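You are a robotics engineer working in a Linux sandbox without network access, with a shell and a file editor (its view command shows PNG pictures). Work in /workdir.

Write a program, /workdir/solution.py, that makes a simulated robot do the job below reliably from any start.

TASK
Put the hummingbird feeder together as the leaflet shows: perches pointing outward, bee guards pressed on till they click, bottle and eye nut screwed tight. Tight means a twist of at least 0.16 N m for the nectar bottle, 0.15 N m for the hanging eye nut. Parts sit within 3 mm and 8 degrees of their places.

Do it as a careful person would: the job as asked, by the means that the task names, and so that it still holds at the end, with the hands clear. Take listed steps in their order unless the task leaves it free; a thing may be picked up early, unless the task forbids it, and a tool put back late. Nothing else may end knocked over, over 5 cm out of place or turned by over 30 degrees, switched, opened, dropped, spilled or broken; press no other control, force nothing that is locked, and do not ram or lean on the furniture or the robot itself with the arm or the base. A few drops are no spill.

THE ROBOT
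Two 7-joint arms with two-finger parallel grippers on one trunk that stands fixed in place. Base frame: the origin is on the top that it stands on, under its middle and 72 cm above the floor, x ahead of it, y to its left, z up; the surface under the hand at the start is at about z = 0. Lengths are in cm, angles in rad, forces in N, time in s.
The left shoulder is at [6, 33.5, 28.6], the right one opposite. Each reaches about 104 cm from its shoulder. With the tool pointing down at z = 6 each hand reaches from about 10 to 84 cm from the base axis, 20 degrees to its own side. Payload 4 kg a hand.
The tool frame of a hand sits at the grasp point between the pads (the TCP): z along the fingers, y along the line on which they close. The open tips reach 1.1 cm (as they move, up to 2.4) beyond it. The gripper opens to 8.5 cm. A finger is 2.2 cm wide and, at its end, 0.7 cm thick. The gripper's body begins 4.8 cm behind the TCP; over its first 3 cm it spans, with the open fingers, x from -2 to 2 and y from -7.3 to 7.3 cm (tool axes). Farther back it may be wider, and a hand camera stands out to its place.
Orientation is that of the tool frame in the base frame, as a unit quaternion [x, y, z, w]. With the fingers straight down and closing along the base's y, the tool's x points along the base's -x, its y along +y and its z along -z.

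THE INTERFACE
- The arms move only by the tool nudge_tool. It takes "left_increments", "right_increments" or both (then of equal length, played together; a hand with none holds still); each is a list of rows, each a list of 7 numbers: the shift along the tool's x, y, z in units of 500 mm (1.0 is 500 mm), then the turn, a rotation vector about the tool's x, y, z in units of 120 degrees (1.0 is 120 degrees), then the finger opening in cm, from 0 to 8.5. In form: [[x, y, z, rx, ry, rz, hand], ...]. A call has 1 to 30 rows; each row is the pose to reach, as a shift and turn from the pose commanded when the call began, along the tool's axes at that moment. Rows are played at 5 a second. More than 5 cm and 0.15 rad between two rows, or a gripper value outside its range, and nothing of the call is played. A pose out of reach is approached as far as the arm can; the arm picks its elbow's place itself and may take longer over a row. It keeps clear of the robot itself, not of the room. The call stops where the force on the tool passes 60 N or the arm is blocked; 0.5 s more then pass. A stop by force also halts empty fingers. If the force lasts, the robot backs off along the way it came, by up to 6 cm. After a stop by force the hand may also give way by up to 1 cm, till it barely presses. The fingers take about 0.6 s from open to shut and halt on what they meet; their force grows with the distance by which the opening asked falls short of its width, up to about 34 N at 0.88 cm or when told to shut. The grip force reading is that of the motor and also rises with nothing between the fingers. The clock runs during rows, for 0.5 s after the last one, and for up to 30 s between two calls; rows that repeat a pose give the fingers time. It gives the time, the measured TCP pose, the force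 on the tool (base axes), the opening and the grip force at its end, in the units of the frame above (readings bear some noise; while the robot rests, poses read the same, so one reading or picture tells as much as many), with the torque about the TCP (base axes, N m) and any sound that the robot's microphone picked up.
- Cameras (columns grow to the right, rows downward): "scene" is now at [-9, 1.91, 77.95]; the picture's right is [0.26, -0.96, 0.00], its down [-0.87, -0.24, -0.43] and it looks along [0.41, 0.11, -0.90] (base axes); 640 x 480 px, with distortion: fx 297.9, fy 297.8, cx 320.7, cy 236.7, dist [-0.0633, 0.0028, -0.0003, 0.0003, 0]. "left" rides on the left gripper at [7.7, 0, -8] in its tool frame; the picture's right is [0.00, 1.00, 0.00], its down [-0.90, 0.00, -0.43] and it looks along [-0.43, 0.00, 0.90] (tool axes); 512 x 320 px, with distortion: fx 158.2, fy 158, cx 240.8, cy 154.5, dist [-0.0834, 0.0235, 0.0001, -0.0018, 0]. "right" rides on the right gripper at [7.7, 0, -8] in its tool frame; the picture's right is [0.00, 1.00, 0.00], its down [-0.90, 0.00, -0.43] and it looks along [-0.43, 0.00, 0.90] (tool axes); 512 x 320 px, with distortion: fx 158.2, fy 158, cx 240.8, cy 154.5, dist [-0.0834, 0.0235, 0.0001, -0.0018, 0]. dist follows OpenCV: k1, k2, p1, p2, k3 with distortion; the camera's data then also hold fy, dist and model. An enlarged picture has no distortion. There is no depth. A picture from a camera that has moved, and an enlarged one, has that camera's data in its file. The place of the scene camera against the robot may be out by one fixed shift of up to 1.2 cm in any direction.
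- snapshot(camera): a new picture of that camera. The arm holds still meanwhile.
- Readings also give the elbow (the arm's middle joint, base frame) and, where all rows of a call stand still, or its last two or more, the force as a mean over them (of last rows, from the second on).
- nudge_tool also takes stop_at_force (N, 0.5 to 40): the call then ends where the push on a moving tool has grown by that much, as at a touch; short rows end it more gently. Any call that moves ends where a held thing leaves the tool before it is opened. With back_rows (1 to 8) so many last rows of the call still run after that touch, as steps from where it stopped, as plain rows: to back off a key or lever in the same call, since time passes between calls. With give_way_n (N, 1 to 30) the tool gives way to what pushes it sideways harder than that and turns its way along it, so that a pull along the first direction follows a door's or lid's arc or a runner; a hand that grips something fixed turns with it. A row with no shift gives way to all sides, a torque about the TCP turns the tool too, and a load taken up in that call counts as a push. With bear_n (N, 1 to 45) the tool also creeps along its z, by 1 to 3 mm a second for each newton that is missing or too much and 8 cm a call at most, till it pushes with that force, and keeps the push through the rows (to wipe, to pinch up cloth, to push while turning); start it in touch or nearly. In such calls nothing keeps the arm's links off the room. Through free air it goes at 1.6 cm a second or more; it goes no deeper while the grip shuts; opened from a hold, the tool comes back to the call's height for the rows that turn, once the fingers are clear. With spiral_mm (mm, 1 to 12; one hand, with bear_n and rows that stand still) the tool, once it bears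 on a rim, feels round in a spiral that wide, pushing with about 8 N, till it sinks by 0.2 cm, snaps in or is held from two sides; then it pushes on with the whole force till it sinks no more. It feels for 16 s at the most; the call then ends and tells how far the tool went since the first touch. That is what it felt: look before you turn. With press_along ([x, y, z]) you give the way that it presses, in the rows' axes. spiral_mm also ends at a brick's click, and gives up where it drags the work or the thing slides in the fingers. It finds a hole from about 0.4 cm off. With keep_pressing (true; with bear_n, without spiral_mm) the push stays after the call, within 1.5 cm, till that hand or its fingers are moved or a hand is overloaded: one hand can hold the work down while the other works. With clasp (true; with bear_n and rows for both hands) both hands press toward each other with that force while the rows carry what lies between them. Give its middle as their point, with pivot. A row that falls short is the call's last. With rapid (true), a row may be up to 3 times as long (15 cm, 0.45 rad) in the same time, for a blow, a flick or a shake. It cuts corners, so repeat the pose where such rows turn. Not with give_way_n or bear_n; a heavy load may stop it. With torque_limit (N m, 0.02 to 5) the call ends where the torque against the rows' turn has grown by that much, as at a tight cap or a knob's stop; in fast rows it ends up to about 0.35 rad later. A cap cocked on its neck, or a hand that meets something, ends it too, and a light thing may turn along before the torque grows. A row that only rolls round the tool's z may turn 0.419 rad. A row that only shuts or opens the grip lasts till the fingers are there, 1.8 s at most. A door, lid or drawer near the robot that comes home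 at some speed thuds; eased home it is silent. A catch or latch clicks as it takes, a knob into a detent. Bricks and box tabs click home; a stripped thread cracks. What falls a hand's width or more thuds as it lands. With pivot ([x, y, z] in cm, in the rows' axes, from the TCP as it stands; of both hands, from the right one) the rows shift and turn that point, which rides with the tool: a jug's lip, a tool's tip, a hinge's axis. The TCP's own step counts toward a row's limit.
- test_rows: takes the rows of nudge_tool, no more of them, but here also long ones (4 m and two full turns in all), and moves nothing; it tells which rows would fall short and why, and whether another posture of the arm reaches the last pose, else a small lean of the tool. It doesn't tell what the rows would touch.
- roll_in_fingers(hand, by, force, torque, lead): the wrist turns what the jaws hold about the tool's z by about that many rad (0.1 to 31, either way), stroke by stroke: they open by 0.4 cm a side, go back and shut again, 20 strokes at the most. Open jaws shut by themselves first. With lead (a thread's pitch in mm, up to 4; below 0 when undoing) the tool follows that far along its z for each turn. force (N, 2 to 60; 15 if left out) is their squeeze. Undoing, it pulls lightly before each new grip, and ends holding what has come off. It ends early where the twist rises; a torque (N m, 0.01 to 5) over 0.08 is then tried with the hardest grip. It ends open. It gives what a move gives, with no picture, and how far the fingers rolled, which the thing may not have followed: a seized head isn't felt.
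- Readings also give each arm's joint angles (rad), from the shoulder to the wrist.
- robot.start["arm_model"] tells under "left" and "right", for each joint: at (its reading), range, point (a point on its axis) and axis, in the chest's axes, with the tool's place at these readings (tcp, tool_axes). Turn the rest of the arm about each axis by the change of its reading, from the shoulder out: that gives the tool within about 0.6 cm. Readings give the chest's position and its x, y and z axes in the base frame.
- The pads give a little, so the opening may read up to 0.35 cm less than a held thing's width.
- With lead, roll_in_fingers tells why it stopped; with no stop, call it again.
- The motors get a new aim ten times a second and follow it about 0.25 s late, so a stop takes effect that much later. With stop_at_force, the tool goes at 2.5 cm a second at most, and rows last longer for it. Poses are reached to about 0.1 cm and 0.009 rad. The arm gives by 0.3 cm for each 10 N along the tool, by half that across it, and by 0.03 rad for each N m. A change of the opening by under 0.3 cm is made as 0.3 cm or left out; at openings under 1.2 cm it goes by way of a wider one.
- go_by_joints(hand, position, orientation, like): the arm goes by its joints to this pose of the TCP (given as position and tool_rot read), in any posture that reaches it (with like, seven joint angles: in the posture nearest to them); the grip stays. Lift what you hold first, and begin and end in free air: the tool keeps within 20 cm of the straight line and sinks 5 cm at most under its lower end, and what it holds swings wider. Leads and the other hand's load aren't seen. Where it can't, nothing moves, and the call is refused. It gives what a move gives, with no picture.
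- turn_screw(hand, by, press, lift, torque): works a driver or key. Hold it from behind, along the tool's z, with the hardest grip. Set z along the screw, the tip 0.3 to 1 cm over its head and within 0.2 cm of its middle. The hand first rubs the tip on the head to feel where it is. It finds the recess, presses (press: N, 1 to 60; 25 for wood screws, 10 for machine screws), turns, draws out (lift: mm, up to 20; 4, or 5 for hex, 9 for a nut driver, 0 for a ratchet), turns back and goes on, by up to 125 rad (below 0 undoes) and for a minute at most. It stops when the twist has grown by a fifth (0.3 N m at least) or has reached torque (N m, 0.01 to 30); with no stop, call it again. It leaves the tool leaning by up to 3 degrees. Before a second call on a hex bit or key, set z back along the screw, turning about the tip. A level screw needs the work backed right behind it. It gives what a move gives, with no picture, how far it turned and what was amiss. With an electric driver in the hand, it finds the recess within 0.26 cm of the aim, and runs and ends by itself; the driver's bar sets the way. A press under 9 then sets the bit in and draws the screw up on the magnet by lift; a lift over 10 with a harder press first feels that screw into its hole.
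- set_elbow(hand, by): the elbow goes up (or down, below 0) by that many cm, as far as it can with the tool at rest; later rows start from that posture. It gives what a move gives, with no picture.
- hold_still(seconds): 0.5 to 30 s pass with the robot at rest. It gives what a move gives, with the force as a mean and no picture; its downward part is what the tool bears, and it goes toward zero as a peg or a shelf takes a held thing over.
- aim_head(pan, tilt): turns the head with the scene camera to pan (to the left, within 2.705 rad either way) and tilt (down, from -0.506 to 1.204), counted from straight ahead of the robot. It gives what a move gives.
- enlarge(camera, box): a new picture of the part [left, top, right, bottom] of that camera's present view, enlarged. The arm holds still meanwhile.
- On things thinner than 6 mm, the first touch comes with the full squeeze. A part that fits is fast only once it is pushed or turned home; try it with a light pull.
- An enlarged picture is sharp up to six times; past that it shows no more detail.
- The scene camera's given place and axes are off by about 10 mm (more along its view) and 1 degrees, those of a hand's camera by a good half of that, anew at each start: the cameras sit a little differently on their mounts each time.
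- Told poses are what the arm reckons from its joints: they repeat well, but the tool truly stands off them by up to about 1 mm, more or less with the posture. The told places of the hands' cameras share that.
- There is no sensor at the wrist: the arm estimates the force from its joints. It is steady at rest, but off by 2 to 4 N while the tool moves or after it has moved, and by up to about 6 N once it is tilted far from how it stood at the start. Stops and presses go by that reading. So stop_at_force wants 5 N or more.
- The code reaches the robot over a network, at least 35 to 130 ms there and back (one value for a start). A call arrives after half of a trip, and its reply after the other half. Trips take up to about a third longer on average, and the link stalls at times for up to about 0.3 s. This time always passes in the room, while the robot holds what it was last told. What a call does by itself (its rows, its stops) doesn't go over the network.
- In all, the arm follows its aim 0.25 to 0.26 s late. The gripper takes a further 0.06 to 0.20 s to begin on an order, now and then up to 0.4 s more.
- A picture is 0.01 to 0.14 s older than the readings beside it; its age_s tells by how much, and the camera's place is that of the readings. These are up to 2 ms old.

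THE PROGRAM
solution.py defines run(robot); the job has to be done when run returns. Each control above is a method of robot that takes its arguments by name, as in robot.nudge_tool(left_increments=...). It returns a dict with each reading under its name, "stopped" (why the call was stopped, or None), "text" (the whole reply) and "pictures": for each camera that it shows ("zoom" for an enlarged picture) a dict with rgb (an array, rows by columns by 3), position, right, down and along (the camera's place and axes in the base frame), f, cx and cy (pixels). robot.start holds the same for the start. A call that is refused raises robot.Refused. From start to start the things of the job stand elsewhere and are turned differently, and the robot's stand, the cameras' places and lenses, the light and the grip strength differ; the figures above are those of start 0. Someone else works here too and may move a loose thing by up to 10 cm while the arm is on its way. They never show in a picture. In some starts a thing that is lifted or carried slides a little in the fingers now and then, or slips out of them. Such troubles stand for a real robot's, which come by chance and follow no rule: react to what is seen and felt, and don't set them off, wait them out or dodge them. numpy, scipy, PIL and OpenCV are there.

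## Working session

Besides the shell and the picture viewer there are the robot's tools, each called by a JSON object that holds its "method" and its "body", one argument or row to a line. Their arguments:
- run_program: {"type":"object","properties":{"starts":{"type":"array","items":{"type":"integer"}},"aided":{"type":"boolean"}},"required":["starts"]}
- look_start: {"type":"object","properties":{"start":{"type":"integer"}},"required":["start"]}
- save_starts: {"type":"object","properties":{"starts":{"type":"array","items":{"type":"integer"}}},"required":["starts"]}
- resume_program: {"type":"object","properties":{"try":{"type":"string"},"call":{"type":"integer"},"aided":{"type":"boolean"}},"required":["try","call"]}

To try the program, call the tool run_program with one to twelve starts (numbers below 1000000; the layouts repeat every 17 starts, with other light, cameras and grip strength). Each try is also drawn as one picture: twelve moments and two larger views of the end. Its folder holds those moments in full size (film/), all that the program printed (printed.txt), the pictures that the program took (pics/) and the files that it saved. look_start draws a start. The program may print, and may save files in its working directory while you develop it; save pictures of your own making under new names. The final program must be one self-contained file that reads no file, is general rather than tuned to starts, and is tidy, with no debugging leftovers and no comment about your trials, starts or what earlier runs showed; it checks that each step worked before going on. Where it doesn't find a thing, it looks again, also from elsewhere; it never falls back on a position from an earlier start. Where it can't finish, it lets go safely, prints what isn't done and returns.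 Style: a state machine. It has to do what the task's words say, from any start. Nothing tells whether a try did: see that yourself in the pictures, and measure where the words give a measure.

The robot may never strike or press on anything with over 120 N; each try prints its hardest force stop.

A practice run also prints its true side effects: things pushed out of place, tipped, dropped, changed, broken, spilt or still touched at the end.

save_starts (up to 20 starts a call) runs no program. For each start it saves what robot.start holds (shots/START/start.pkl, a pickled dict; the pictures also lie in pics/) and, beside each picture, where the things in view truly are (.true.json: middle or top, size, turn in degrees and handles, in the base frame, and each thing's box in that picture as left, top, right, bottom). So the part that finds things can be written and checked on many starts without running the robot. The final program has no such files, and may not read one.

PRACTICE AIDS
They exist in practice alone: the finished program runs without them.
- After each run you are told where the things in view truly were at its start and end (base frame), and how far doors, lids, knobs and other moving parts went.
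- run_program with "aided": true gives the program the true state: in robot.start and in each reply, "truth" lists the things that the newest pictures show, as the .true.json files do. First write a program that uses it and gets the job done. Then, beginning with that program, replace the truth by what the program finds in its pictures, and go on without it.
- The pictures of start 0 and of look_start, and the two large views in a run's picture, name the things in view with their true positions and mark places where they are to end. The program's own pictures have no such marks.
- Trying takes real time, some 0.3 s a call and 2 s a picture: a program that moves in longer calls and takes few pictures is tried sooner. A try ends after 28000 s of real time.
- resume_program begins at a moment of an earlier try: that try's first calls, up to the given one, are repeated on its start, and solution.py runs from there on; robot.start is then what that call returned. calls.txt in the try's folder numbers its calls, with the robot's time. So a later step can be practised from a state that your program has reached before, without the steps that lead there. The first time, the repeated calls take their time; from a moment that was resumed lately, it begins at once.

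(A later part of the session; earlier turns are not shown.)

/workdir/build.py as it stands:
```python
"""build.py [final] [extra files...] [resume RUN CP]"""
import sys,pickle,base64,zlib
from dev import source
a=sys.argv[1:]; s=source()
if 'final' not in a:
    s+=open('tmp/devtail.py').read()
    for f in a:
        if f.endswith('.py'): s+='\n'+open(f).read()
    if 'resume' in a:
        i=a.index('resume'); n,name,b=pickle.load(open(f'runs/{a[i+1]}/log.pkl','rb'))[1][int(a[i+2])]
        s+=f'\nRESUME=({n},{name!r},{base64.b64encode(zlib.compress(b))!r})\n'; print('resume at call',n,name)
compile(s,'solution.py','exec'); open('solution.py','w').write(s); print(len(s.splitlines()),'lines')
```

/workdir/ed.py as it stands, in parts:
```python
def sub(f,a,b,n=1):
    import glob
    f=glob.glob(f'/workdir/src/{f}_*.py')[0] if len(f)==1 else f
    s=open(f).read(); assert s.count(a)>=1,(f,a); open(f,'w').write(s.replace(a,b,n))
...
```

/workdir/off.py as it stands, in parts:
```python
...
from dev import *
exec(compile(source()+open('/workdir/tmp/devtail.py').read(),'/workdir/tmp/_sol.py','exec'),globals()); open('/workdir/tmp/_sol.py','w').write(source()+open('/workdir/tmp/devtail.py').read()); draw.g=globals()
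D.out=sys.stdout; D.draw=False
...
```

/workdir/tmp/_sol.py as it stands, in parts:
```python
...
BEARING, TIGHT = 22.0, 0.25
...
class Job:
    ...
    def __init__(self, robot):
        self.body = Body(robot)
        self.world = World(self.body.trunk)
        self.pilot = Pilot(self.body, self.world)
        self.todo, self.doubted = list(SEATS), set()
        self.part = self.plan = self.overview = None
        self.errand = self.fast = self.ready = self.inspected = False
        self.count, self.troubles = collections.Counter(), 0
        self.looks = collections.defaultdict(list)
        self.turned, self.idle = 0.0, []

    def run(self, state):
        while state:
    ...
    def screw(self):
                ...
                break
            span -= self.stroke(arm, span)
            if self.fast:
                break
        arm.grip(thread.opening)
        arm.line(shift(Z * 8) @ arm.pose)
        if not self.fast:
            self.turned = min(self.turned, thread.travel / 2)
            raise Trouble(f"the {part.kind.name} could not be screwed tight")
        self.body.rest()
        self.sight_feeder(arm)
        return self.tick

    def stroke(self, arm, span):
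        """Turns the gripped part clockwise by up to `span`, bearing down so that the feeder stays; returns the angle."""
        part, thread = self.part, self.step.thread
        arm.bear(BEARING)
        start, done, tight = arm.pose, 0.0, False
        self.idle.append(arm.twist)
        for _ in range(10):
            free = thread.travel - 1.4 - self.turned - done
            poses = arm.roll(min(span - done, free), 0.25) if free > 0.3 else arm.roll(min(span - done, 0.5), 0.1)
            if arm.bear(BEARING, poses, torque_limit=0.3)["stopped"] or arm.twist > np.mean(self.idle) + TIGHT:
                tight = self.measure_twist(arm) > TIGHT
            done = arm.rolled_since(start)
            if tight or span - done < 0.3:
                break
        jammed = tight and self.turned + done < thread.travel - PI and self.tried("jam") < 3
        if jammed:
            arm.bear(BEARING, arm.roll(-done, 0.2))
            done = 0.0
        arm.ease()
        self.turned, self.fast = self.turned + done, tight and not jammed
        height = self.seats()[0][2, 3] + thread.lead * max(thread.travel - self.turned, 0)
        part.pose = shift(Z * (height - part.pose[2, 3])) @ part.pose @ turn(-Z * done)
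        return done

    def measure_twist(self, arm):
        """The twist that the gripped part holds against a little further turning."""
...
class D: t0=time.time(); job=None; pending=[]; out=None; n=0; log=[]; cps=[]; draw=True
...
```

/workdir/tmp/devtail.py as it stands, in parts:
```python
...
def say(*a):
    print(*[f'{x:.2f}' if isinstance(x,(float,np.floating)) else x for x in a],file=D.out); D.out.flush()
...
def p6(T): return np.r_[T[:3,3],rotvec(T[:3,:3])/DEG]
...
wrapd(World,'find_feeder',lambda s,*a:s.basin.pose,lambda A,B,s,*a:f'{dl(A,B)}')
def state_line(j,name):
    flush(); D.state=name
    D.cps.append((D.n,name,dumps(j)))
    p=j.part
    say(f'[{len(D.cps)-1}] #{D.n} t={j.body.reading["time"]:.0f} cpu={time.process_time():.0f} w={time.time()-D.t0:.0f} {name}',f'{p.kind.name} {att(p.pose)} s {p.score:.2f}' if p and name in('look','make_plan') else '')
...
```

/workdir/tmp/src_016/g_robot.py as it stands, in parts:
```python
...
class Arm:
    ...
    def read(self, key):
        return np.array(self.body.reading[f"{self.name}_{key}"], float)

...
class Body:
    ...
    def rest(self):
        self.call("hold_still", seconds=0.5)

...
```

```bash
cd /workdir && python - <<'E'
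exec(open('ed.py').read())
sub('j','''                tight = self.measure_twist(arm) > TIGHT
''','''                self.twist = self.measure_twist(arm)
                tight = self.twist > TIGHT
''')
sub('j','''        self.turned, self.idle = 0.0, []

    def run''','''        self.turned, self.twist, self.idle = 0.0, 0.0, []

    def run''')
sub('j','''could not be screwed tight")
        self.body.rest()''','''could not be screwed tight")
        print(f"The {part.kind.name} is tight: it holds {self.twist:.2f} N m.")
        self.body.rest()''')
sub('tmp/devtail.py',"def state_line(j,name):",'''_re=refine_eye
def refine_eye(eye,*a):
    A=eye.fix.copy(); r=_re(eye,*a); say('   refine_eye',p6(A),'->',p6(eye.fix)); return r
def state_line(j,name):''')
E
grep -n "def refine_eye" -A28 src/f_finding.py; grep -n "class Eye" -A22 src/e_vision.py; cat tmp/t5.py | head -3; sed -n 1,200p src/g_robot.py
```

```text
156:def refine_eye(eye, views, basin, close_up, tool):
157-    """Makes a camera's correction hold at the fingers as well as at the basin, given a close-up of the shut fingers."""
158-    tips, anchor, before = Thing(FINGERTIPS, tool).expect(FIXED), Thing(BASIN, basin.pose), eye.fix
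159-    close_up = close_up.focused(carry(tool, (1.1, 0, 1.0)), 2.2)
160-    close_up.screens = []
161-    slide(close_up, tips, 0.45, level=False)
162-    fit([anchor, tips], [close_up, *(view.focused(basin.middle, 10) for view in views)], (3, 2, 1.5), eyes=[eye])
163-    if tips.score > 0.45 and anchor.score > 0.9 * basin.score:
164-        basin.pose = anchor.pose
165-    else:
166-        eye.fix = before
167-
168-
169-def unexplained(view, colour, things):
170-    """The stain of a colour that none of the things accounts for, and the pixels that tell nothing."""
171-    def painted(kinds):
172-        return view.silhouette([(solid, thing.pose) for thing in things if thing.kind in kinds
173-                                for paint, solid in thing.kind.paints if paint == colour], rim)
174-
175-    rim = 1 + 0.2 * view.scale(view.on_level(view.size / 2, 0))
176-    robot = np.isfinite(view.depth) | view.silhouette(view.screens, rim)
177-    taken = painted((*BY_SIZE, LEAFLET))
178-    if colour == "white":
179-        covered = view.silhouette(shapes(thing for thing in things if thing.kind is COVER))
180-        taken |= robot | (painted([BASIN]) & ~covered)
181-    tall = [thing for thing in things if thing.kind not in (COVER, RACK, STAND, BASIN)]
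182-    return view.stain(colour) * ~taken, taken | robot | view.silhouette(shapes(tall))
183-
184-
50:class Eye:
51-    """A camera, with the correction from its told pose to its true one."""
52-
53-    def __init__(self, offset=0.7, twist=0.012):
54-        self.fix = np.eye(4)
55-        self.spread = np.repeat([offset, twist], 3)
56-        self.firmness = np.diag(1 / self.spread ** 2)
57-
58-
59-def told_pose(picture):
60-    axes = np.column_stack([picture[key] for key in ("right", "down", "along")])
61-    return frame(Rotation.from_matrix(axes).as_matrix(), picture["position"])
62-
63-
64-def ramp(value, start, end):
65-    return np.clip((value - start) / (end - start), 0, 1)
66-
67-
68-def hues(rgb):
69-    """Redness, yellowness and lightness, all on a logarithmic scale."""
70-    red, green, blue = np.moveaxis(np.log(rgb + 8), -1, 0)
71-    return red - green, green - blue, (red + green + blue) / 3
72-
# dry run of the new states against a kinematic fake robot
exec(open('off.py').read())
class Fake:


# ---------------------------------------------------------------- the robot

BACK = 5.0
GIVE = 0.03
PARK = np.array([0.0, -0.1, 0.0, 1.0, 0.0, 1.5, 0.0])


class Arm:
    """One arm, its camera and what it holds."""

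    def __init__(self, name, body, start):
        self.name, self.body, self.eye = name, body, Eye()
        self.chain = Chain(start["arm_model"][name], frame(np.transpose(start["chest axes"]), start["chest position"]))
        self.column = column_balls(self.chain)
        picture = start["pictures"][name]
        self.lens = np.array([[picture["f"], 0, picture["cx"]], [0, picture["fy"], picture["cy"]], [0, 0, 1]])
        self.distortion, self.size = np.array(picture["dist"], float), np.array(picture["rgb"].shape[1::-1])
        self.mount = inverse(self.pose) @ told_pose(picture)
        self.opening, self.load, self.hold, self.held_width = OPEN, None, None, 0.0
        self.home = PARK

    def read(self, key):
        return np.array(self.body.reading[f"{self.name}_{key}"], float)

    @property
    def q(self):
        return self.read("joint angles")

    @property
    def pose(self):
        return frame(Rotation.from_quat(self.read("tool_rot")).as_matrix(), self.read("position"))

    @property
    def width(self):
        return round(float(np.clip(self.read("grip_width"), 0, OPEN)), 1)

    @property
    def other(self):
        return self.body.arms[1 - self.body.arms.index(self)]

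    @property
    def twist(self):
        """The torque against a clockwise turn about the upright."""
        return self.read("ft_torque")[2]

    @property
    def parked(self):
        return self.is_at(self.parking(self.q))

    def parking(self, q):
        """The posture that has the arm out of the way, with the hand rolled as in another one."""
        return np.r_[self.home[:6], q[6]]

    def is_at(self, q):
        """Whether the arm stands in a posture, but for a little swivel."""
        points = self.chain.forward([self.q, q])[1]
        return norm(points[0] - points[1]).max() < 2.5 and np.abs(self.q - q)[3:].max() < 0.25

    def balls(self, q):
        tool, points, _ = self.chain.forward(q)
        return np.vstack([link_balls(points), moved_balls(tool, hand_balls(self.width))])

    def glide(self, poses, **options):
        """Moves the tool through poses; returns the last reply, which tells if it was stopped."""
        for first in range(0, len(poses), 30):
            local = inverse(self.pose) @ np.array(poses[first:first + 30])
            rows = np.column_stack([local[:, :3, 3] / 50, rotvec(local[:, :3, :3]) / (2 * PI / 3),
                                    np.full(len(local), self.opening)])
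            reply = self.body.call("nudge_tool", **{self.name + "_increments": rows.tolist()}, **options)
            if reply["stopped"]:
                break
        return reply

    def line(self, target, step=1.5, **options):
        return self.glide(between(self.pose, target, step), **options)

    def grip(self, opening):
        self.opening = float(np.clip(opening, 0, OPEN))
        self.glide([self.pose])

    def take(self, part, hold):
        """Notes a part as held, at a pose in the tool frame."""
        self.load, self.hold, self.held_width = part, hold, self.width

    @property
    def cargo(self):
        """The balls that stand for the load in the tool frame, in a list that is empty without a load."""
        return [moved_balls(self.hold, self.load.kind.balls)] if self.load else []

    @property
    def lost_load(self):
        return bool(self.load) and self.width < max(self.held_width - 0.35, 0.15)

    def check_load(self):
        if self.lost_load:
            raise Trouble(f"the {self.load.kind.name} slipped out of the fingers")

    def measure_load(self, view, others):
        """Finds out from a view how the load sits in the fingers; tells whether it was seen."""
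        load = self.load
        tool, tried = load.pose @ inverse(self.hold), []
        view = view.around(load.middle, load.solid.radius + 1.5, 60 / load.solid.radius + 20)
        for swivel in (0, 0.3, -0.3, 0.6, -0.6, 0.9, -0.9):
            trial = Thing(load.kind, tool @ turn_about(Y * swivel, Z * (tip_reach(self.width) - 0.4)) @ self.hold)
            trial.expect(HELD, tool[:3, :3])
            slide(view, trial, 0.8, others, level=False)
            if swivel or norm(trial.pose[:3, 3] - load.pose[:3, 3]) > 0.25:
                trial.expect(LOOSE, tool[:3, :3])
            fit([trial], [view], reaches_for(view, trial, 0.15), others)
            tried.append(trial)
            if trial.score > SURE:
                break
        best = max(tried, key=lambda trial: trial.score)
        if best.score > 0.38:
            load.pose, load.score, self.hold = best.pose, best.score, inverse(tool) @ best.pose
        return best.score > 0.38

    def bear(self, force, poses=(), **options):
        """Pushes straight down with a force, standing still or moving through poses."""
        return self.glide(poses or [self.pose] * 5, bear_n=force, press_along=(-self.pose[2, :3]).tolist(), **options)

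    def ease(self):
        """Takes the push off the tool."""
        self.line(shift(Z * GIVE * max(self.read("contact_force")[2], 0)) @ self.pose)

    def orbit(self, axis, by, step=0.14):
        """Poses that turn the tool clockwise, seen from above, about an upright axis."""
        return [turn_about(-Z * part, axis) @ self.pose for part in np.linspace(0, by, int(abs(by) / step) + 2)[1:]]

    def roll(self, by, step=0.4):
        """Poses that turn the tool about its own axis, clockwise as the hand sees it."""
        return [self.pose @ turn(Z * part) for part in np.linspace(0, by, int(abs(by) / step) + 2)[1:]]

    def rolled_since(self, pose):
        return (heading(inverse(pose) @ self.pose) + 0.5) % (2 * PI) - 0.5

    def release(self, opening):
        """Lets go of the load and backs off."""
        self.load.pose = self.pose @ self.hold
        self.load = None
        self.grip(opening)
        self.line(self.pose @ shift(0, 0, -BACK), 1.0)

    def swing_to(self, q):
        """Goes to a posture by the joints or, if the robot will not do that, along the same way with the tool."""
        tool = self.chain.forward(q)[0]
        try:
            return self.body.call("go_by_joints", hand=self.name, position=tool[:3, 3].tolist(),
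                                  orientation=Rotation.from_matrix(tool[:3, :3]).as_quat().tolist(), like=q.tolist())
        except Trouble:
            return self.glide(self.chain.forward(np.linspace(self.q, q, int(np.abs(q - self.q).max() / 0.03) + 2))[0][1:])

    def photograph(self, point, radius):
        """An enlarged view of the things within a radius of a point."""
        local = carry(inverse(self.pose @ self.mount @ self.eye.fix), point)
        pixel = cv2.projectPoints(local[None], np.zeros(3), np.zeros(3), self.lens, self.distortion)[0].ravel()
        half = np.clip(self.lens[0, 0] * radius / max(local[2], 1) / self.size[1], 1 / 12, 0.5) * self.size
        corner = np.clip(pixel - half, 0, self.size - 2 * half)
        picture = self.body.enlarge(self.name, np.r_[corner, corner + 2 * half])
        tool = told_pose(picture) @ inverse(self.mount)
        if self.load:
            self.load.pose = tool @ self.hold
        return View(picture, self.eye, [(solid, tool) for solid in hand_screens(self.width)],
                    np.vstack([self.body.trunk, self.other.balls(self.other.q)]))


class Body:
    """The link to the robot, with its latest readings."""

    def __init__(self, robot):
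        self.robot, self.reading, self.eye = robot, dict(robot.start), Eye(1.3, 0.017)
        self.pan, self.clicks = robot.start["head pan, tilt"][0], 0
        self.arms = [Arm(name, self, robot.start) for name in HANDS]
        self.trunk = np.vstack([MAST, *(arm.column for arm in self.arms)])

    def call(self, control, **arguments):
        try:
            reply = getattr(self.robot, control)(**arguments)
        except self.robot.Refused as refusal:
            raise Trouble(f"{control} was refused: {refusal}") from None
        self.reading.update(reply)
        self.clicks += any(sound in str(reply.get("heard")) for sound in ("snap", "click"))
        return reply

    def rest(self):
        self.call("hold_still", seconds=0.5)

    def enlarge(self, camera, box):
        return self.call("enlarge", camera=camera, box=[int(round(edge)) for edge in box])["pictures"]["zoom"]

    def overview(self, aside=0.0):
        """The scene camera's whole view, put together from enlarged parts."""
        self.call("aim_head", pan=float(self.pan + aside), tilt=1.15)
        tiles = [self.enlarge("scene", (left, top, left + 224, top + 168)) for top in (0, 156, 312) for left in (0, 208, 416)]
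        return View(stitch(tiles), self.eye, balls=np.vstack([self.trunk, *(arm.balls(arm.q) for arm in self.arms)]))
```

```bash
cd /workdir && cat src/h_world.py && sed -n 1,445p src/i_plan.py
```

```text
# ---------------------------------------------------------------- what is known about the table

CEILING = 105.0
FURNITURE = (LEAFLET, RACK, STAND)


def ball_room(balls, obstacles, limit):
    """For each ball its clearance from a set of balls, up to a limit."""
    centres, radii = balls[:, :3], balls[:, 3]
    outside = norm(np.clip(obstacles[:, :3], centres.min(axis=0), centres.max(axis=0)) - obstacles[:, :3])
    near = obstacles[outside < obstacles[:, 3] + radii.max() + limit]
    return (cdist(centres, near[:, :3]) - near[:, 3]).min(axis=1, initial=np.inf) - radii


def lies_over(upper, lower):
    """How many points of one thing lie straight above points of another."""
    above, below = upper.cloud, lower.cloud
    distance, nearest = cKDTree(below[:, :2]).query(above[:, :2], distance_upper_bound=0.6 * lower.kind.spacing)
    hit = np.isfinite(distance)
    return np.sum(above[hit, 2] > below[nearest[hit], 2] + 0.1) * upper.kind.spacing ** 2


class World:
    """The table, the feeder as far as it is built, and the other things."""

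    def __init__(self, trunk):
        self.trunk, self.table, self.wall, self.feeder, self.things = trunk, None, np.inf, [], []
        self.hints, self.cells, self.visits = [], np.zeros((0, 3)), np.zeros(0)

    @property
    def basin(self):
        return self.feeder[0]

    @property
    def loose(self):
        return [thing for thing in self.things if thing.kind in PARTS]

    def all_but(self, *things):
        return [thing for thing in (*self.feeder, *self.things) if thing not in things]

    def is_aboard(self, thing):
        """Whether a loose thing lies on the feeder."""
        return norm((thing.middle - self.basin.middle)[:2]) < COVER.girth

    def move_feeder(self, motion):
        displace(self.feeder + [thing for thing in self.loose if self.is_aboard(thing)], motion)

    def of(self, kind):
        return [thing for thing in self.things if thing.kind is kind]

    def set_table(self, table, leaflet, shoulders):
        """Takes the table with its y axis toward the wall, which is behind the leaflet."""
        if table.pose[:3, 1] @ leaflet.pose[:3, 0] < 0:
            table.pose = table.pose @ turn(Z * PI)
        self.table = table
        self.wall = max(TABLE_SIZE[1] / 2 - 1.5, carry(inverse(table.pose), shoulders)[:, 1].max() + 8.5)
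        self.things = [leaflet] + [thing for thing in self.things if thing.kind is not LEAFLET]

    def clearance(self, balls, obstacles, skip=(), limit=0.5, floor=1.0):
        """The least clearance of each set of balls from the room, the things and some other balls.

        Height above the table counts with the weight `floor`.
        """
        flat = balls.reshape(-1, 4)
        centres, radii = flat[:, :3], flat[:, 3]
        room = np.minimum(floor * (centres[:, 2] - radii - 0.1) + radii, CEILING - centres[:, 2])
        if self.table:
            local = carry(inverse(self.table.pose), centres)
            beyond = (np.abs(local[:, :2]) - TABLE_SIZE / 2).max(axis=1)
            room = np.minimum(room, np.maximum(20 - beyond, centres[:, 2] - 33))
            ahead = self.wall - local[:, 1] - radii
            room = np.minimum(room, np.maximum(6 * ahead, ahead) + radii)
        room = np.minimum(room - radii, ball_room(flat, obstacles, limit))
        low, high = centres.min(axis=0), centres.max(axis=0)
        for thing in self.all_but(*skip):
            reach = radii + thing.doubt + limit
            if norm(np.clip(thing.middle, low, high) - thing.middle) < thing.solid.radius + reach.max():
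                room = np.minimum(room, thing.distance(centres, reach) - radii - thing.doubt)
        return np.minimum(room.reshape(balls.shape[:-1]).min(axis=-1), limit)

    def riders(self, part):
        """The loose things that would be lifted with a part."""
        return [thing for thing in neighbours(self.loose, part.middle, part.solid.radius)
                if thing is not part and lies_over(thing, part) > max(0.4, lies_over(part, thing))]

    def in_sight(self, view, points, besides=None):
        """Which points a view shows."""
        points = np.atleast_2d(points)
        solids = [*shapes(self.all_but(besides)), *view.screens]
        return view.open_to(points) & ~hidden(view.pose, view.local(points), solids)

    def shows(self, view, thing):
        """Whether a view should show most of a thing."""
        return self.in_sight(view, thing.cloud[::len(thing.solid.cloud) // 30], thing).mean() > 0.6

    def track(self, view, thing, reach=0.5):
        """Refits a thing close to its known pose; tells whether it is still there."""
        others = neighbours(self.all_but(thing), thing.middle, thing.solid.radius + 8)
        near = view.around(thing.middle, thing.solid.radius + reach + 1, 60 / thing.solid.radius + 10)
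        trial = Thing(thing.kind, thing.pose)
        slide(near, trial, reach, others)
        fit([trial.expect(SNUG)], [near], reaches_for(near, trial, 0.12), others)
        trial.score = rate(near, trial, others)
        if trial.score > 0.8 * GOOD:
            thing.pose, thing.score, thing.doubt = trial.pose, trial.score, doubt_in(view, thing)
        return trial.score > 0.8 * GOOD

    def observe(self, view, kinds=BY_SIZE):
        """Brings what is known about the things up to date with a view."""
        if len(self.cells) and view.screens:
            self.visits += 0.5 * self.in_sight(view, self.cells) * (norm(self.cells - view.pose[:3, 3]) < 45)
        stale = [thing for thing in self.things if thing.kind in kinds and self.shows(view, thing)
                 and (thing.doubt > 0.3 or filled(view, thing, self.all_but(thing)) < 0.5)]
        self.things = [thing for thing in self.things if thing not in stale]
        self.hints = [(kind, spot) for kind, spot in self.hints if kind not in kinds or not self.in_sight(view, spot)[0]]
        for kind in kinds:
            for old in [thing for thing in stale if thing.kind is kind]:
                guesses = [old.pose] if kind in FURNITURE or old.doubt < 0.5 else []
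                new = recognise(view, kind, old.middle, old.doubt + 0.4, self.all_but(), guesses, 3)
                if new and new.score > GOOD and not clashes(new, self.all_but()):
                    old.pose, old.score, old.doubt = new.pose, new.score, doubt_in(view, new)
                    self.things.append(old)
                elif kind in FURNITURE:
                    self.things.append(old)
            if sum(thing.kind is kind for thing in self.feeder) < kind.count:
                found, odd = discover(view, kind, self.all_but(), self.table)
                self.hints += [(kind, spot) for spot in odd]
                self.admit(view, kind, [thing for thing in found if self.is_possible(thing)])

    def is_possible(self, thing):
        """Whether a thing would lie clear of the robot's trunk."""
        return ball_room(moved_balls(thing.pose, thing.kind.balls), self.trunk, 1).min() > -0.8

    def admit(self, view, kind, found):
        """Adds new things of a kind, and forgets the least certain ones if there are too many."""
        for thing in found:
            thing.doubt = doubt_in(view, thing)
        known = sorted(found + self.of(kind), key=lambda thing: (thing.failures > 1, thing.doubt, -thing.score))
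        room = kind.count - sum(thing.kind is kind for thing in self.feeder)
        self.things = [thing for thing in self.things if thing.kind is not kind] + known[:room]
        self.hints += [(kind, thing.middle) for thing in known[room:]]

    def refit_feeder(self, view, others, reach, spread):
        """The motion that takes the feeder to where a view shows it, and how well it fits there."""
        others = [*neighbours(self.things, self.basin.middle, 20), *others]
        trial = [Thing(thing.kind, thing.pose) for thing in self.feeder]
        outlines = [Outline(view, thing, [other for other in (*others, *trial) if other is not thing]) for thing in trial]
        guide = max(outlines, key=lambda outline: outline.weight.sum() * outline.thing.solid.radius ** 0.5)
        middle = carry(guide.thing.pose, guide.points).mean(axis=0) if len(guide.points) else guide.thing.middle
        moved = view.on_level(view.project(middle) + guide.best_shift(reach * view.scale(middle))[1], middle[2])
        displace(trial, shift(moved - middle))
        trial[0].expect(spread).belief = shift(*trial[0].pose[:2, 3], 0) @ turn(Z * heading(trial[0].pose))
        fit(trial[:1], [view], reaches_for(view, guide.thing, 0.15), others, riders=trial[1:])
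        keyed = [thing for thing in trial if thing.kind.period and thing.kind is not COVER]
        agreement = np.average([thing.score for thing in keyed], weights=[thing.seen + 1e-6 for thing in keyed])
        return trial[0].pose @ inverse(self.basin.pose), guide.thing.score, agreement

    def track_feeder(self, view, others=()):
        """Refits the feeder as a whole, close to its known pose; tells whether it is still there."""
        motion, score, agreement = self.refit_feeder(view, others, 0.6, FLAT)
        found = agreement > 0.37 and (score > 0.4 or len(self.feeder) > 6)
        if found:
            self.move_feeder(motion)
        return found

    def find_feeder(self, view, others=()):
        """Looks for the feeder farther afield, should it have been moved; tells whether it is found."""
        if self.track_feeder(view, others):
            return True
        before, spots = self.basin.pose, grid(self.basin.middle, 14, 0.5)
        riders = [(thing.kind, (inverse(before) @ thing.pose).round(6)) for thing in self.feeder[1:]]
        basin = find_basin(view, spots[on_table(self.table, spots, 5)], [*self.things, *others], riders)
        if not basin or basin.score < 0.25:
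            return False
        near = view.around(basin.middle, 14, 14)

        def merit(pose):
            marks = [(kind.colour, carry(pose @ seat, kind.solid.cloud[::15])) for kind, seat in riders if seat[:2, 3].any()]
            return (sum(sample(near.stain(colour), near.project(points)[None]).mean() for colour, points in marks)
                    - 0.1 * gap(pose, before)[1])

        spins = np.arange(0, 120, 1 if len(riders) > 5 else 24) * PI / 60
        motion = max((basin.pose @ turn(Z * spin) for spin in spins), key=merit) @ inverse(before)
        poses = {thing: thing.pose for thing in self.all_but()}
        self.move_feeder(motion)
        if self.track_feeder(view, others):
            return True
        for thing, pose in poses.items():
            thing.pose = pose
        return False


def doubt_in(view, thing):
    """How far off a pose may be that was found in a view."""
    return 0.9 if not view.screens else 0.5 if view.scale(thing.middle) < 14 else 0.15


# ---------------------------------------------------------------- planning

LIFT, SWEEP, MARGIN = 6.0, 6.0, 2.0
GAPS = (0.3, 0.55, 0.9)
JOINT_WEIGHTS = np.array([1, 1, 1, 1, 1, 1, 0.35])


class Grasps:
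    """Ways to hold a part, from records of a tool pose in its frame, a quality, a width, exactness and a family."""

    def __init__(self, records):
        self.tools, self.quality, self.widths, self.exact, self.families = map(np.array, zip(*records))
        slant = angle(carry(self.tools, [(7.7, 0, -8)])[:, 0], Z)
        self.blindness = np.maximum(np.abs(slant - 32 * DEG) - 15 * DEG, 0)
        marks = np.array([[(x, y * (width / 2 + 1.05), tip_reach(width)) for x in (-1.1, 1.1) for y in (-1, 1)]
                          + [(0, 0, -11.6), (-4, 0, -10.8), (8.4, 0, -9.6)] for width in self.widths])
        self.marks = np.float32(marks @ np.swapaxes(self.tools[:, :3, :3], 1, 2) + self.tools[:, None, :3, 3])

    def screen(self, chain, poses, floor, index):
        """For part poses and grasps: whether the arm may reach with the hand above a floor, and the tool's lean."""
        tools = self.tools[index]
        heights = np.float32(poses[:, 2, :3]) @ self.marks[index].reshape(-1, 3).T
        heights = (heights.reshape(len(poses), len(index), 7) - np.float32([0, 0, 0, 0, 4.6, 2.2, 2.5])).min(axis=2)
        reached = chain.within_reach(carry(poses, tools[:, :3, 3] - chain.hand * tools[:, :3, 2]))
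        lean = np.arccos(np.clip(-poses[:, 2, :3] @ tools[:, :3, 2].T, -1, 1))
        return reached & (heights + poses[:, 2, 3:] > floor + 0.16), lean


def clear_of(kind, tools, width):
    """Which tool poses, given in a part's frame, leave the opened hand clear of it."""
    balls = moved_balls(tools, hand_balls(round(width + 2 * GAPS[0], 1))).reshape(-1, 4)
    room = Thing(kind, np.eye(4)).distance(balls[:, :3], balls[:, 3] + 0.2) - balls[:, 3]
    return room.reshape(len(tools), -1).min(axis=1) > 0.1


@functools.lru_cache(None)
def proper_grasps(kind):
    """The grasps in which the pads cover the places of one of a kind's grips."""
    sides, depths = (values.reshape(-1, 1) for values in np.meshgrid(
        np.arange(-0.9, 1.0, 0.3), (-0.1, 0.15, 0.3, 0.45, 0.6, 0.8, 1.1, 1.5, 2.0)))
    records = []
    for family, (grip, roll) in enumerate(itertools.product(kind.grips, np.arange(36) * 10 * DEG)):
        across = unit(cross(grip.axis, Z if abs(grip.axis[2]) < 0.99 else X))
        centre = frame(np.column_stack([across, grip.axis, cross(across, grip.axis)]), grip.places.mean(axis=0))
        centre, tip = centre @ turn(Y * roll), tip_reach(grip.width)
        tools = centre @ np.array([shift(side, 0, depth - tip) for side, depth in np.hstack([sides, depths])])
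        places, cloud = carry(inverse(centre), grip.places), carry(inverse(centre), kind.solid.cloud)
        inside = np.minimum(1.1 - np.abs(places[:, 0] - sides), depths - places[:, 2])
        quality = (0.8 * ramp(inside, -0.1, 0.25) + 0.2 * ramp(inside, 0.25, 0.9)).mean(axis=1)
        wider = cloud[np.abs(cloud[:, 1]) > grip.width / 2 + 0.12]
        astray = ((np.abs(wider[:, 0] - sides) < 1.2) & (np.abs(wider[:, 2] - depths + 1.9) < 2)).any(axis=1)
        records += [(tools[k], quality[k], grip.width, grip.exact, family)
                    for k in np.flatnonzero(clear_of(kind, tools, grip.width) & ~astray & (quality > 0.3))]
    return Grasps(records)


def rough_grasps(part):
    """The grasps that close level on whatever of a part, as it lies, comes between the pads."""
    cloud, records = part.cloud, []
    tips = thinned(cloud, part.solid.radius / 3) * (1, 1, 0) + Z * (max(cloud[:, 2].min(), 0) + 0.17)
    attitudes = itertools.product(np.arange(24) * PI / 12, np.arange(-72, 73, 12) * DEG)
    for family, (azimuth, lean) in enumerate(attitudes):
        for tip, back in itertools.product(thinned(tips, part.solid.radius / 3), (0, 0.4)):
            tool = shift(tip + Z * 1.1 * abs(np.sin(lean))) @ pointing(azimuth, lean) @ shift(0, 0, -back)
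            x, y, z = carry(inverse(tool), cloud).T
            margin = np.minimum(1.1 - np.abs(x), -z)[(np.abs(x) < 1.2) & (np.abs(z + 1.9) < 2)]
            y = y[(np.abs(x) < 1.2) & (np.abs(z + 1.9) < 2)]
            if len(y) and 0.4 < np.ptp(y) < OPEN - 2:
< truncated lines 268-417 >
...ute = self.route(arm, arm.q, goal, arm.width, arm.cargo, other=arm.other.q)
            if route is None:
                break
            for q in [q for a, b in zip(route, route[1:]) for q in self.pieces(arm, a, b)]:
                stopped = np.abs(arm.q - q).max() > 0.005 and arm.swing_to(q)["stopped"]
                if stopped or arm.lost_load:
                    raise Trouble(f"the {arm.name} arm was stopped on its way: {stopped}")
                if not arm.is_at(q):
                    break
            else:
                return True
        return np.less(gap(arm.pose, arm.chain.forward(goal)[0]), (0.6, 0.05)).all()

    def reach(self, arm, goal):
        """Takes an arm to a posture, by way of its parking place if need be."""
        if not (self.travel(arm, goal) or self.travel(arm, arm.parking(goal)) and self.travel(arm, goal)):
            self.misses += 1
            raise Trouble(f"the {arm.name} arm finds no way to its goal")

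    def park(self, arm):
        if not arm.parked:
            self.reach(arm, arm.parking(arm.q))

    def go(self, arm, goal):
        self.park(arm.other)
        self.reach(arm, goal)

    def face(self, arm, point, earlier=(), besides=()):
        """Takes a hand's camera to a good view of a point, unlike the earlier camera poses; tells if it did."""
        self.park(arm.other)
        sight = np.array([-np.sin(12 * DEG), 0, np.cos(12 * DEG)])
        choices = list(itertools.product((24, 31, 40, 52), np.arange(12) * PI / 6, np.array([-62, -48, -35, -12, 10, 30]) * DEG))
        tools = np.array([shift(point) @ pointing(azimuth, lean) @ shift(-distance * sight - arm.mount[:3, 3])
                          for distance, azimuth, lean in choices])
        distance, _, lean = np.transpose(choices)
        cameras = tools @ arm.mount
        cost = (distance - 24) / 8 + np.abs(np.abs(lean + 12 * DEG) - 23 * DEG) * 2
        for camera in earlier:
            cost += 2 * np.exp(-(angle(cameras[:, :3, 0], camera[:3, 0]) / 1.2) ** 2)
            cost += 2 * np.exp(-(angle(cameras[:, :3, 3] - point, camera[:3, 3] - point) / 0.4) ** 2)
        line = point + unit(cameras[:, None, :3, 3] - point) * np.r_[2.5:10:1.0, 10:24:2.0][:, None]
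        cost += 3 * (self.world.clearance(as_balls(line, 0.5), self.body.trunk, besides) < 0)
        for spot in point + 0.9 * np.array([X, -X, Y, -Y]):
            cost += 2 * hidden(shift(spot), cameras[:, :3, 3] - spot, shapes(self.world.all_but(*besides)))
        index, q = arm.chain.postures(tools, (0.0, 0.6, -0.6))
        order = np.argsort(cost[index] + 0.6 * effort(arm.chain, q, arm.q))
        free = (k for batch in np.array_split(order, len(order) // 20 + 1) if len(batch)
                for k in batch[self.room(arm, q[batch], arm.width, arm.cargo, limit=3) > 2.5])
        return any(self.travel(arm, q[k]) for k in itertools.islice(free, 6))

    def leeway(self, arm, q, axis, opening, skip):
        """How far the tool can turn from a posture about an upright axis: counter-clockwise and clockwise."""
        tool, spans = arm.chain.forward(q)[0], []
        for way in (Z, -Z):
            path = arm.chain.follow(q, [turn_about(way * a, axis) @ tool for a in np.arange(1, 36) * 0.15])[0]
            free = (self.room(arm, path, opening, skip=skip) > -0.05) & (arm.chain.slack(path) > 0.03) & (np.abs(path[:, 6]) < 2.75)
            spans.append(0.15 * np.cumprod(free).sum())
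        return spans

    def stand_over(self, arms, tools, opening, skip, rise, turning=0.0):
        """Takes a hand to a height over one of the tool poses, with room for turning; returns the arm and that pose."""
        for arm in arms:
            index, q = arm.chain.postures(tools, (0.0, 0.45, -0.45))
            raised, able = arm.chain.follow(q, [shift(Z * rise * share) @ np.array(tools)[index] for share in (0.3, 0.6, 1)])
            for k in np.argsort(effort(arm.chain, q, arm.q) + 0.5 * bool(turning) * arm.chain.sense[6] * q[:, 6])[:12]:
                if (able[k] and self.room(arm, np.vstack([q[k], raised[:, k]]), opening, skip=skip).min() > -0.05
                        and (not turning or sum(self.leeway(arm, q[k], tools[0][:3, 3], opening, skip)) > turning)):
                    arm.grip(opening)
                    self.go(arm, raised[-1, k])
                    return arm, tools[index[k]]
        raise Trouble("no hand can stand over the feeder")

    def widest_gaps(self, tools, widths, skip):
        """For each tool pose the widest free gap between pad and part, or 0 if there is none."""
        gaps, index = np.zeros(len(tools)), np.arange(len(tools))
        for gap in GAPS:
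            if len(index):
                balls = np.array([moved_balls(tools[k], hand_balls(round(widths[k] + 2 * gap, 1))) for k in index])
                index = index[self.world.clearance(balls, self.body.trunk, skip, 0.1) > 0]
                gaps[index] = gap
        return gaps

    def visit(self, arm, tool, width, gap, load, way_up, skip, reference):
        """The best visit to a tool pose, if there is any."""
        chain, opening = arm.chain, max(width + 2 * gap, 1.3)
        q = chain.postures([tool])[1]
        if not len(q):
            return None
        backed, able = chain.follow(q, between(tool, tool @ shift(0, 0, -BACK), 1.25))
        raised, fit_to = chain.follow(q, [pose for a, b in zip([tool, *way_up], way_up) for pose in between(a, b, 1.25)])
        for k in np.argsort(effort(chain, q, reference)):
            if (able[k] and fit_to[k] and self.room(arm, np.vstack([q[k], backed[:, k]]), opening, skip=skip).min() > -0.05
                    and self.room(arm, raised[:, k], width, skip=skip).min() > -0.05
                    and self.room(arm, raised[-3:, k], width, [load], skip).min() > 0):
                return Visit(tool, opening, backed[-1, k], raised[-1, k])
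        return None

    def placing(self, arm, kind, grasp, width, goal, skip, reference):
        """The best visit that takes a part in a given grasp to a goal, if there is any."""
        tools = goal.poses @ grasp
        lean = angle(tools[:, :3, 2], -Z)
        able = (lean < goal.lean) & arm.chain.within_reach(tools[:, :3, 3] - arm.chain.hand * tools[:, :3, 2])
        able &= moved_balls(tools, finger_balls(width))[..., 2].min(axis=1) > goal.floor + 0.45
        cost = 0.6 * lean ** 3 + goal.costs + 0.03 * angle(tools[:, :3, 0], arm.chain.forward(reference)[0][:3, 0])
        tools = tools[able][np.argsort(cost[able])[:32]]
        gaps, load = self.widest_gaps(tools, np.full(len(tools), width), skip), moved_balls(inverse(grasp), kind.balls)
        visits = (self.visit(arm, tools[k], width, gaps[k], load, goal.way_up(tools[k], kind), skip, reference)
                  for k in np.flatnonzero(gaps)[:5])
        return next(filter(None, visits), None)

    def transfer(self, arm, part, goal, skip=(), rough=None):
        """A plan for an arm to take a part to a goal with one proper grasp, or one of some rough ones, if there is any."""
        kind, start, skip = part.kind, part.pose, (part, *skip)
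        rolls = not rough and kind.period < FIFTH and abs(start[2, 2]) < 0.95
        grasps, spin = rough or proper_grasps(kind), turn(Z * np.arctan2(start[2, 1], start[2, 0]) * rolls)
        index = np.flatnonzero(grasps.exact | (goal.step is None))
        able, lean = grasps.screen(arm.chain, (start @ spin)[None], max(part.cloud[:, 2].min(), -0.05), index)
        index = index[able[0]]
        score = grasps.quality[index] + 0.1 * grasps.exact[index] - 0.1 * lean[able] - 0.4 * lean[able] ** 3
        score -= grasps.blindness[index] * bool(goal.step)
        able, lean = grasps.screen(arm.chain, goal.poses @ spin, goal.floor, index)
        picks = start @ spin @ grasps.tools[index]
        score += np.where(able & (lean < goal.lean), -0.1 * lean - 0.6 * lean ** 3 - goal.costs[:, None], -np.inf).max(axis=0)
        score -= 0.02 * angle(picks[:, :3, 0], arm.pose[:3, 0])
        widths, families, failures = grasps.widths[index], grasps.families[index], collections.Counter()
        score += self.random.uniform(0, min(0.02 + 0.12 * part.failures, 0.6), grasps.families.max() + 1)[families]
        order = np.argsort(-score)[:min(np.isfinite(score).sum(), 3000)]
        for batch in np.array_split(order, len(order) // 150 + 1):
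            gaps = self.widest_gaps(picks[batch], widths[batch], skip)
            for k, gap in sorted(zip(batch, gaps), key=lambda pair: -score[pair[0]] - 0.3 * pair[1]):
                if not gap or failures[families[k]] >= 10 or len(failures) > 40 or failures["route"] > 5:
                    continue
                grasp = spin @ grasps.tools[index[k]]
                load = moved_balls(inverse(grasp), kind.balls)
                pick = self.visit(arm, picks[k], widths[k], gap, load, [shift(Z * LIFT) @ picks[k]], skip, arm.q)
                place = pick and self.placing(arm, kind, grasp, widths[k], goal, skip, pick.raised)
                if (place and self.route(arm, arm.parking(pick.backed), pick.backed, pick.opening, skip=skip[1:])
                        and self.route(arm, pick.raised, place.raised, widths[k], [load], skip)):
                    return Plan(arm, grasp, widths[k], goal, pick, place, bool(rough))
                failures[families[k]] += 10 if place else 2 if pick else 5
                failures["route"] += bool(place)
        return None

    def in_the_way(self, plan, part):
        """The loose things that a plan would touch."""
        balls = np.vstack([moved_balls(visit.tool @ shift(0, 0, -back), hand_balls(round(visit.opening, 1)))
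                           for visit in (plan.pick, plan.place) for back in (0, BACK)]
                          + [moved_balls(plan.end, part.kind.balls)])
        return [thing for thing in self.world.loose if thing is not part
                and (thing.distance(balls[:, :3], balls[:, 3] + 1) - balls[:, 3]).min() < thing.doubt]

    def sweep_costs(self, part):
        """For directions to push a part in: what it would run into, and how cramped it would lie then."""
        world, points = self.world, thinned(part.cloud, part.solid.radius / 6) + 0.25 * Z
        others = neighbours(world.all_but(part), part.middle, SWEEP + 4)
        for azimuth in np.arange(16) * PI / 8:
            moves = np.outer(np.arange(0.5, SWEEP + 0.1, 0.5), turn(Z * azimuth)[:3, 0])
            path, end = (moves[:, None] + points).reshape(-1, 3), part.middle + moves[-1]
            if on_table(world.table, end, 6):
                jam = sum(np.mean(other.distance(path, 0.3) < 0.15) for other in others)
                room = world.clearance(as_balls(end[None, None], 0), self.body.trunk, [part], 6, floor=99)[0]
                yield azimuth, 12 * jam - 0.06 * room

    def sweeps(self, part):
        """Strokes that would push a part into the open, the best first: the tool's pose and the direction."""
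        cloud, hand, strokes = part.cloud - part.middle, hand_balls(0), []
        bottom, top = cloud[:, 2].min(), cloud[:, 2].max()
        attitudes = list(itertools.product(np.arange(8) * PI / 4, np.array([0, -25, 25]) * DEG))
        for (azimuth, cost), (spin, lean) in itertools.product(self.sweep_costs(part), attitudes):
            way, attitude = turn(Z * azimuth)[:3, 0], pointing(azimuth + spin, lean)
            balls = moved_balls(attitude, hand)
            lows, fronts = balls[:, 2] - balls[:, 3], balls[:, :3] @ way + balls[:, 3]
            for share in np.arange(0.15, 0.8, 0.1):
                rise = bottom + share * (top - bottom) - lows.min()
                back = fronts[lows + rise < top].max() - (cloud @ way).min() + 0.15
                strokes.append((cost + share + 0.4 * abs(lean) + 0.3 * abs(wrap(spin - PI / 2, PI)), shift(part.middle + rise * Z - back * way) @ attitude, way))
        strokes.sort(key=lambda stroke: stroke[0])
        for _, tool, way in strokes[:len(strokes) // 2]:
            poses = np.array([shift(way * length) @ tool for length in np.arange(0, SWEEP + 0.1, 0.5)])
            if all(self.world.clearance(moved_balls(some, hand), self.body.trunk, [part], 0.1).min() > -0.03
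                   for some in (poses[:1], poses[1:])):
                yield tool, way

    def clear_spots(self, arm, part, count=2):
        """Places on the table with room all round, where this arm and, if possible, the other one can work."""
        spots = grid((35, 0), 66, 3)
        spots = spots[on_table(self.world.table, spots, 10) & (norm(spots - self.world.basin.middle) > 19 + part.solid.radius)]
        balls = np.column_stack([spots[:, :2], np.full(len(spots), 13.0), np.zeros(len(spots))])
        room = np.min([ball_room(balls, self.body.trunk, 20) - 5]
                      + [thing.distance(spots, 20.0) - 6 * (thing.kind is LEAFLET) for thing in self.world.all_but(part)]
                      + [norm(spots - spot) + 1 for _, spot in self.world.hints], axis=0) - part.solid.radius
        strain = [np.maximum(np.abs(norm(spots[:, :2] - one.chain.shoulder[:2]) - 50) - 10, 0) for one in (arm, arm.other)]
        cost = (0.3 * strain[0] + 0.1 * strain[1] + 0.03 * norm(spots - self.world.basin.middle)
                + 0.5 * np.maximum(10 - room, 0) + 50 * (room < 2.5) + self.random.uniform(0, 0.5, len(spots)))
        chosen = []
        for _ in range(count):
            chosen.append(spots[cost.argmin()])
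            cost[norm(spots - chosen[-1]) < 9] = np.inf
        return chosen

    def resting_places(self, arm, part):
        """Goals that lay a part in a clear spot: in its handiest rest, tipped from that more and more, or as it is.

        Turning it over brings the hand's camera underneath, so that it has to be let go a little higher.
        """
        kind, spots = part.kind, self.clear_spots(arm, part)
        over = [(kind.drops[-1], (2.7, 3.4))] if kind.drops and part.pose[2, 2] < -0.5 else []
        for lies, heights in (*((lies, (0, 0.7)) for lies in kind.drops), *over, ([kind.at_rest(part.pose)[0]], (0, 0.7))):
            lies = [kind.lowered(shift(-carry(lie, kind.solid.middle)) @ lie) for lie in lies]
            poses = [shift(spot) @ turn(Z * yaw) @ lie for spot in spots for yaw in np.arange(8) * PI / 4 for lie in lies]
            yield Goal([shift(Z * height) @ pose for height in heights for pose in poses], costs=np.repeat([0, 0.35], len(poses)))

    def set_aside(self, arms, part, skip=(), rough=False):
        """A plan that lays a part in a clear spot: the handiest way up that can be had, or as it is if it is hard to grip."""
        ranks = list(zip(*(self.resting_places(arm, part) for arm in arms)))
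        if rough or self.world.is_aboard(part):
            ranks = ranks[-1:]
        grasps = rough and rough_grasps(part)
        tries = [(arm, goal) for rank in ranks for arm, goal in zip(arms, rank)]
        return next(filter(None, (self.transfer(arm, part, goal, skip, grasps) for arm, goal in tries)), None)
```

```bash
cd /workdir && export OMP_NUM_THREADS=1 && cat > tmp/x6.py <<'E'
def setup(job):
    D.limit=4500; D.wall=7600; D.most=30
E
python build.py tmp/x6.py && timeout 300 python tmp/t5.py 2>&1 | tail -25; cat off.py
```

```text
3070 lines
     0 twist 0.50
     0 stroke 2.59/3.14 turned 19.1 z 1.98 tcp [52.63 -5.47 14.89] q7 -0.64 idle 0.00 w 5.5 True
The bottle is tight: it holds 0.50 N m.
tick
choose
insert
    thread True 4.50 [0.   0.   0.31] [0, 0, 0, 0, 0]
    release at [0.   0.   0.31]
verify
screw
     0 stroke 4.20/4.20 turned 8.7 z 17.99 tcp [53.18 -4.62 22.24] q7 -1.02 idle 0.00 w 0.5 False
     0 stroke 3.14/3.14 turned 11.8 z 17.92 tcp [53.18 -4.62 22.05] q7 -1.01 idle 0.00 w 0.5 False
     0 stroke 3.14/3.14 turned 15.0 z 17.84 tcp [53.18 -4.62 21.98] q7 -1.00 idle 0.00 w 0.5 False
     0 stroke 3.14/3.14 turned 18.1 z 17.77 tcp [53.18 -4.62 21.9 ] q7 -1.00 idle 0.00 w 0.5 False
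     0 stroke 3.14/3.14 turned 21.3 z 17.69 tcp [53.18 -4.62 21.83] q7 -0.99 idle 0.00 w 0.5 False
     0 stroke 3.14/3.14 turned 24.4 z 17.62 tcp [53.18 -4.62 21.75] q7 -0.99 idle 0.00 w 0.5 False
     0 stroke 3.14/3.14 turned 27.5 z 17.54 tcp [53.18 -4.62 21.68] q7 -0.98 idle 0.00 w 0.5 False
     0 stroke 3.14/3.14 turned 30.7 z 17.47 tcp [53.18 -4.62 21.6 ] q7 -0.98 idle 0.00 w 0.5 False
     0 stroke 3.14/3.14 turned 33.8 z 17.39 tcp [53.18 -4.62 21.53] q7 -0.97 idle 0.00 w 0.5 False
     0 stroke 3.14/3.14 turned 37.0 z 17.32 tcp [53.18 -4.62 21.45] q7 -0.96 idle 0.00 w 0.5 False
     0 twist 0.50
     0 stroke 2.18/3.14 turned 39.2 z 17.28 tcp [53.18 -4.62 21.42] q7 -0.10 idle 0.00 w 0.5 True
The eye nut is tight: it holds 0.50 N m.
tick
choose
"""Offline access to dev runs: exec(open('off.py').read())"""
from dev import *
exec(compile(source()+open('/workdir/tmp/devtail.py').read(),'/workdir/tmp/_sol.py','exec'),globals()); open('/workdir/tmp/_sol.py','w').write(source()+open('/workdir/tmp/devtail.py').read()); draw.g=globals()
D.out=sys.stdout; D.draw=False
class Run:
    def __init__(s,name):
        s.dir=glob.glob(f'/workdir/runs/{name}*')[0]; s.log,s.cps=pickle.load(open(s.dir+'/log.pkl','rb'))
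        s.calls={n:(nm,k,r) for n,nm,k,r in s.log if not isinstance(r,str)}
        s.files=sorted(glob.glob(s.dir+'/pics/*zoom.png'),key=lambda f:int(f.split('/')[-1].split('_')[0])); s.shots=[n for n,(nm,k,r) in s.calls.items() if nm=='enlarge']
    def job(s,n):
        return loads([c for c in s.cps if c[0]<n][-1][2])
    def cp(s,k): return loads(s.cps[k][2])
    def reading(s,n):
        d={}
        for m in range(max(n-4,min(s.calls)),n+1): d.update(s.calls[m][2])
        return d
    def view(s,n,job=None):
        job=job or s.job(n); nm,k,r=s.calls[n]; p=dict(r['pictures']['zoom']); f=s.files[s.shots.index(n)]
        assert abs(json.load(open(f[:-4]+'.json'))['f']-p['f'])<1,'index'
        p['rgb']=cv2.imread(f)[:,:,::-1]; job.body.reading.update(s.reading(n))
        arm=job.body.arms[HANDS.index(k['camera'])]; job.body.enlarge=lambda *a:p
        return arm.photograph(np.zeros(3),1),arm
```

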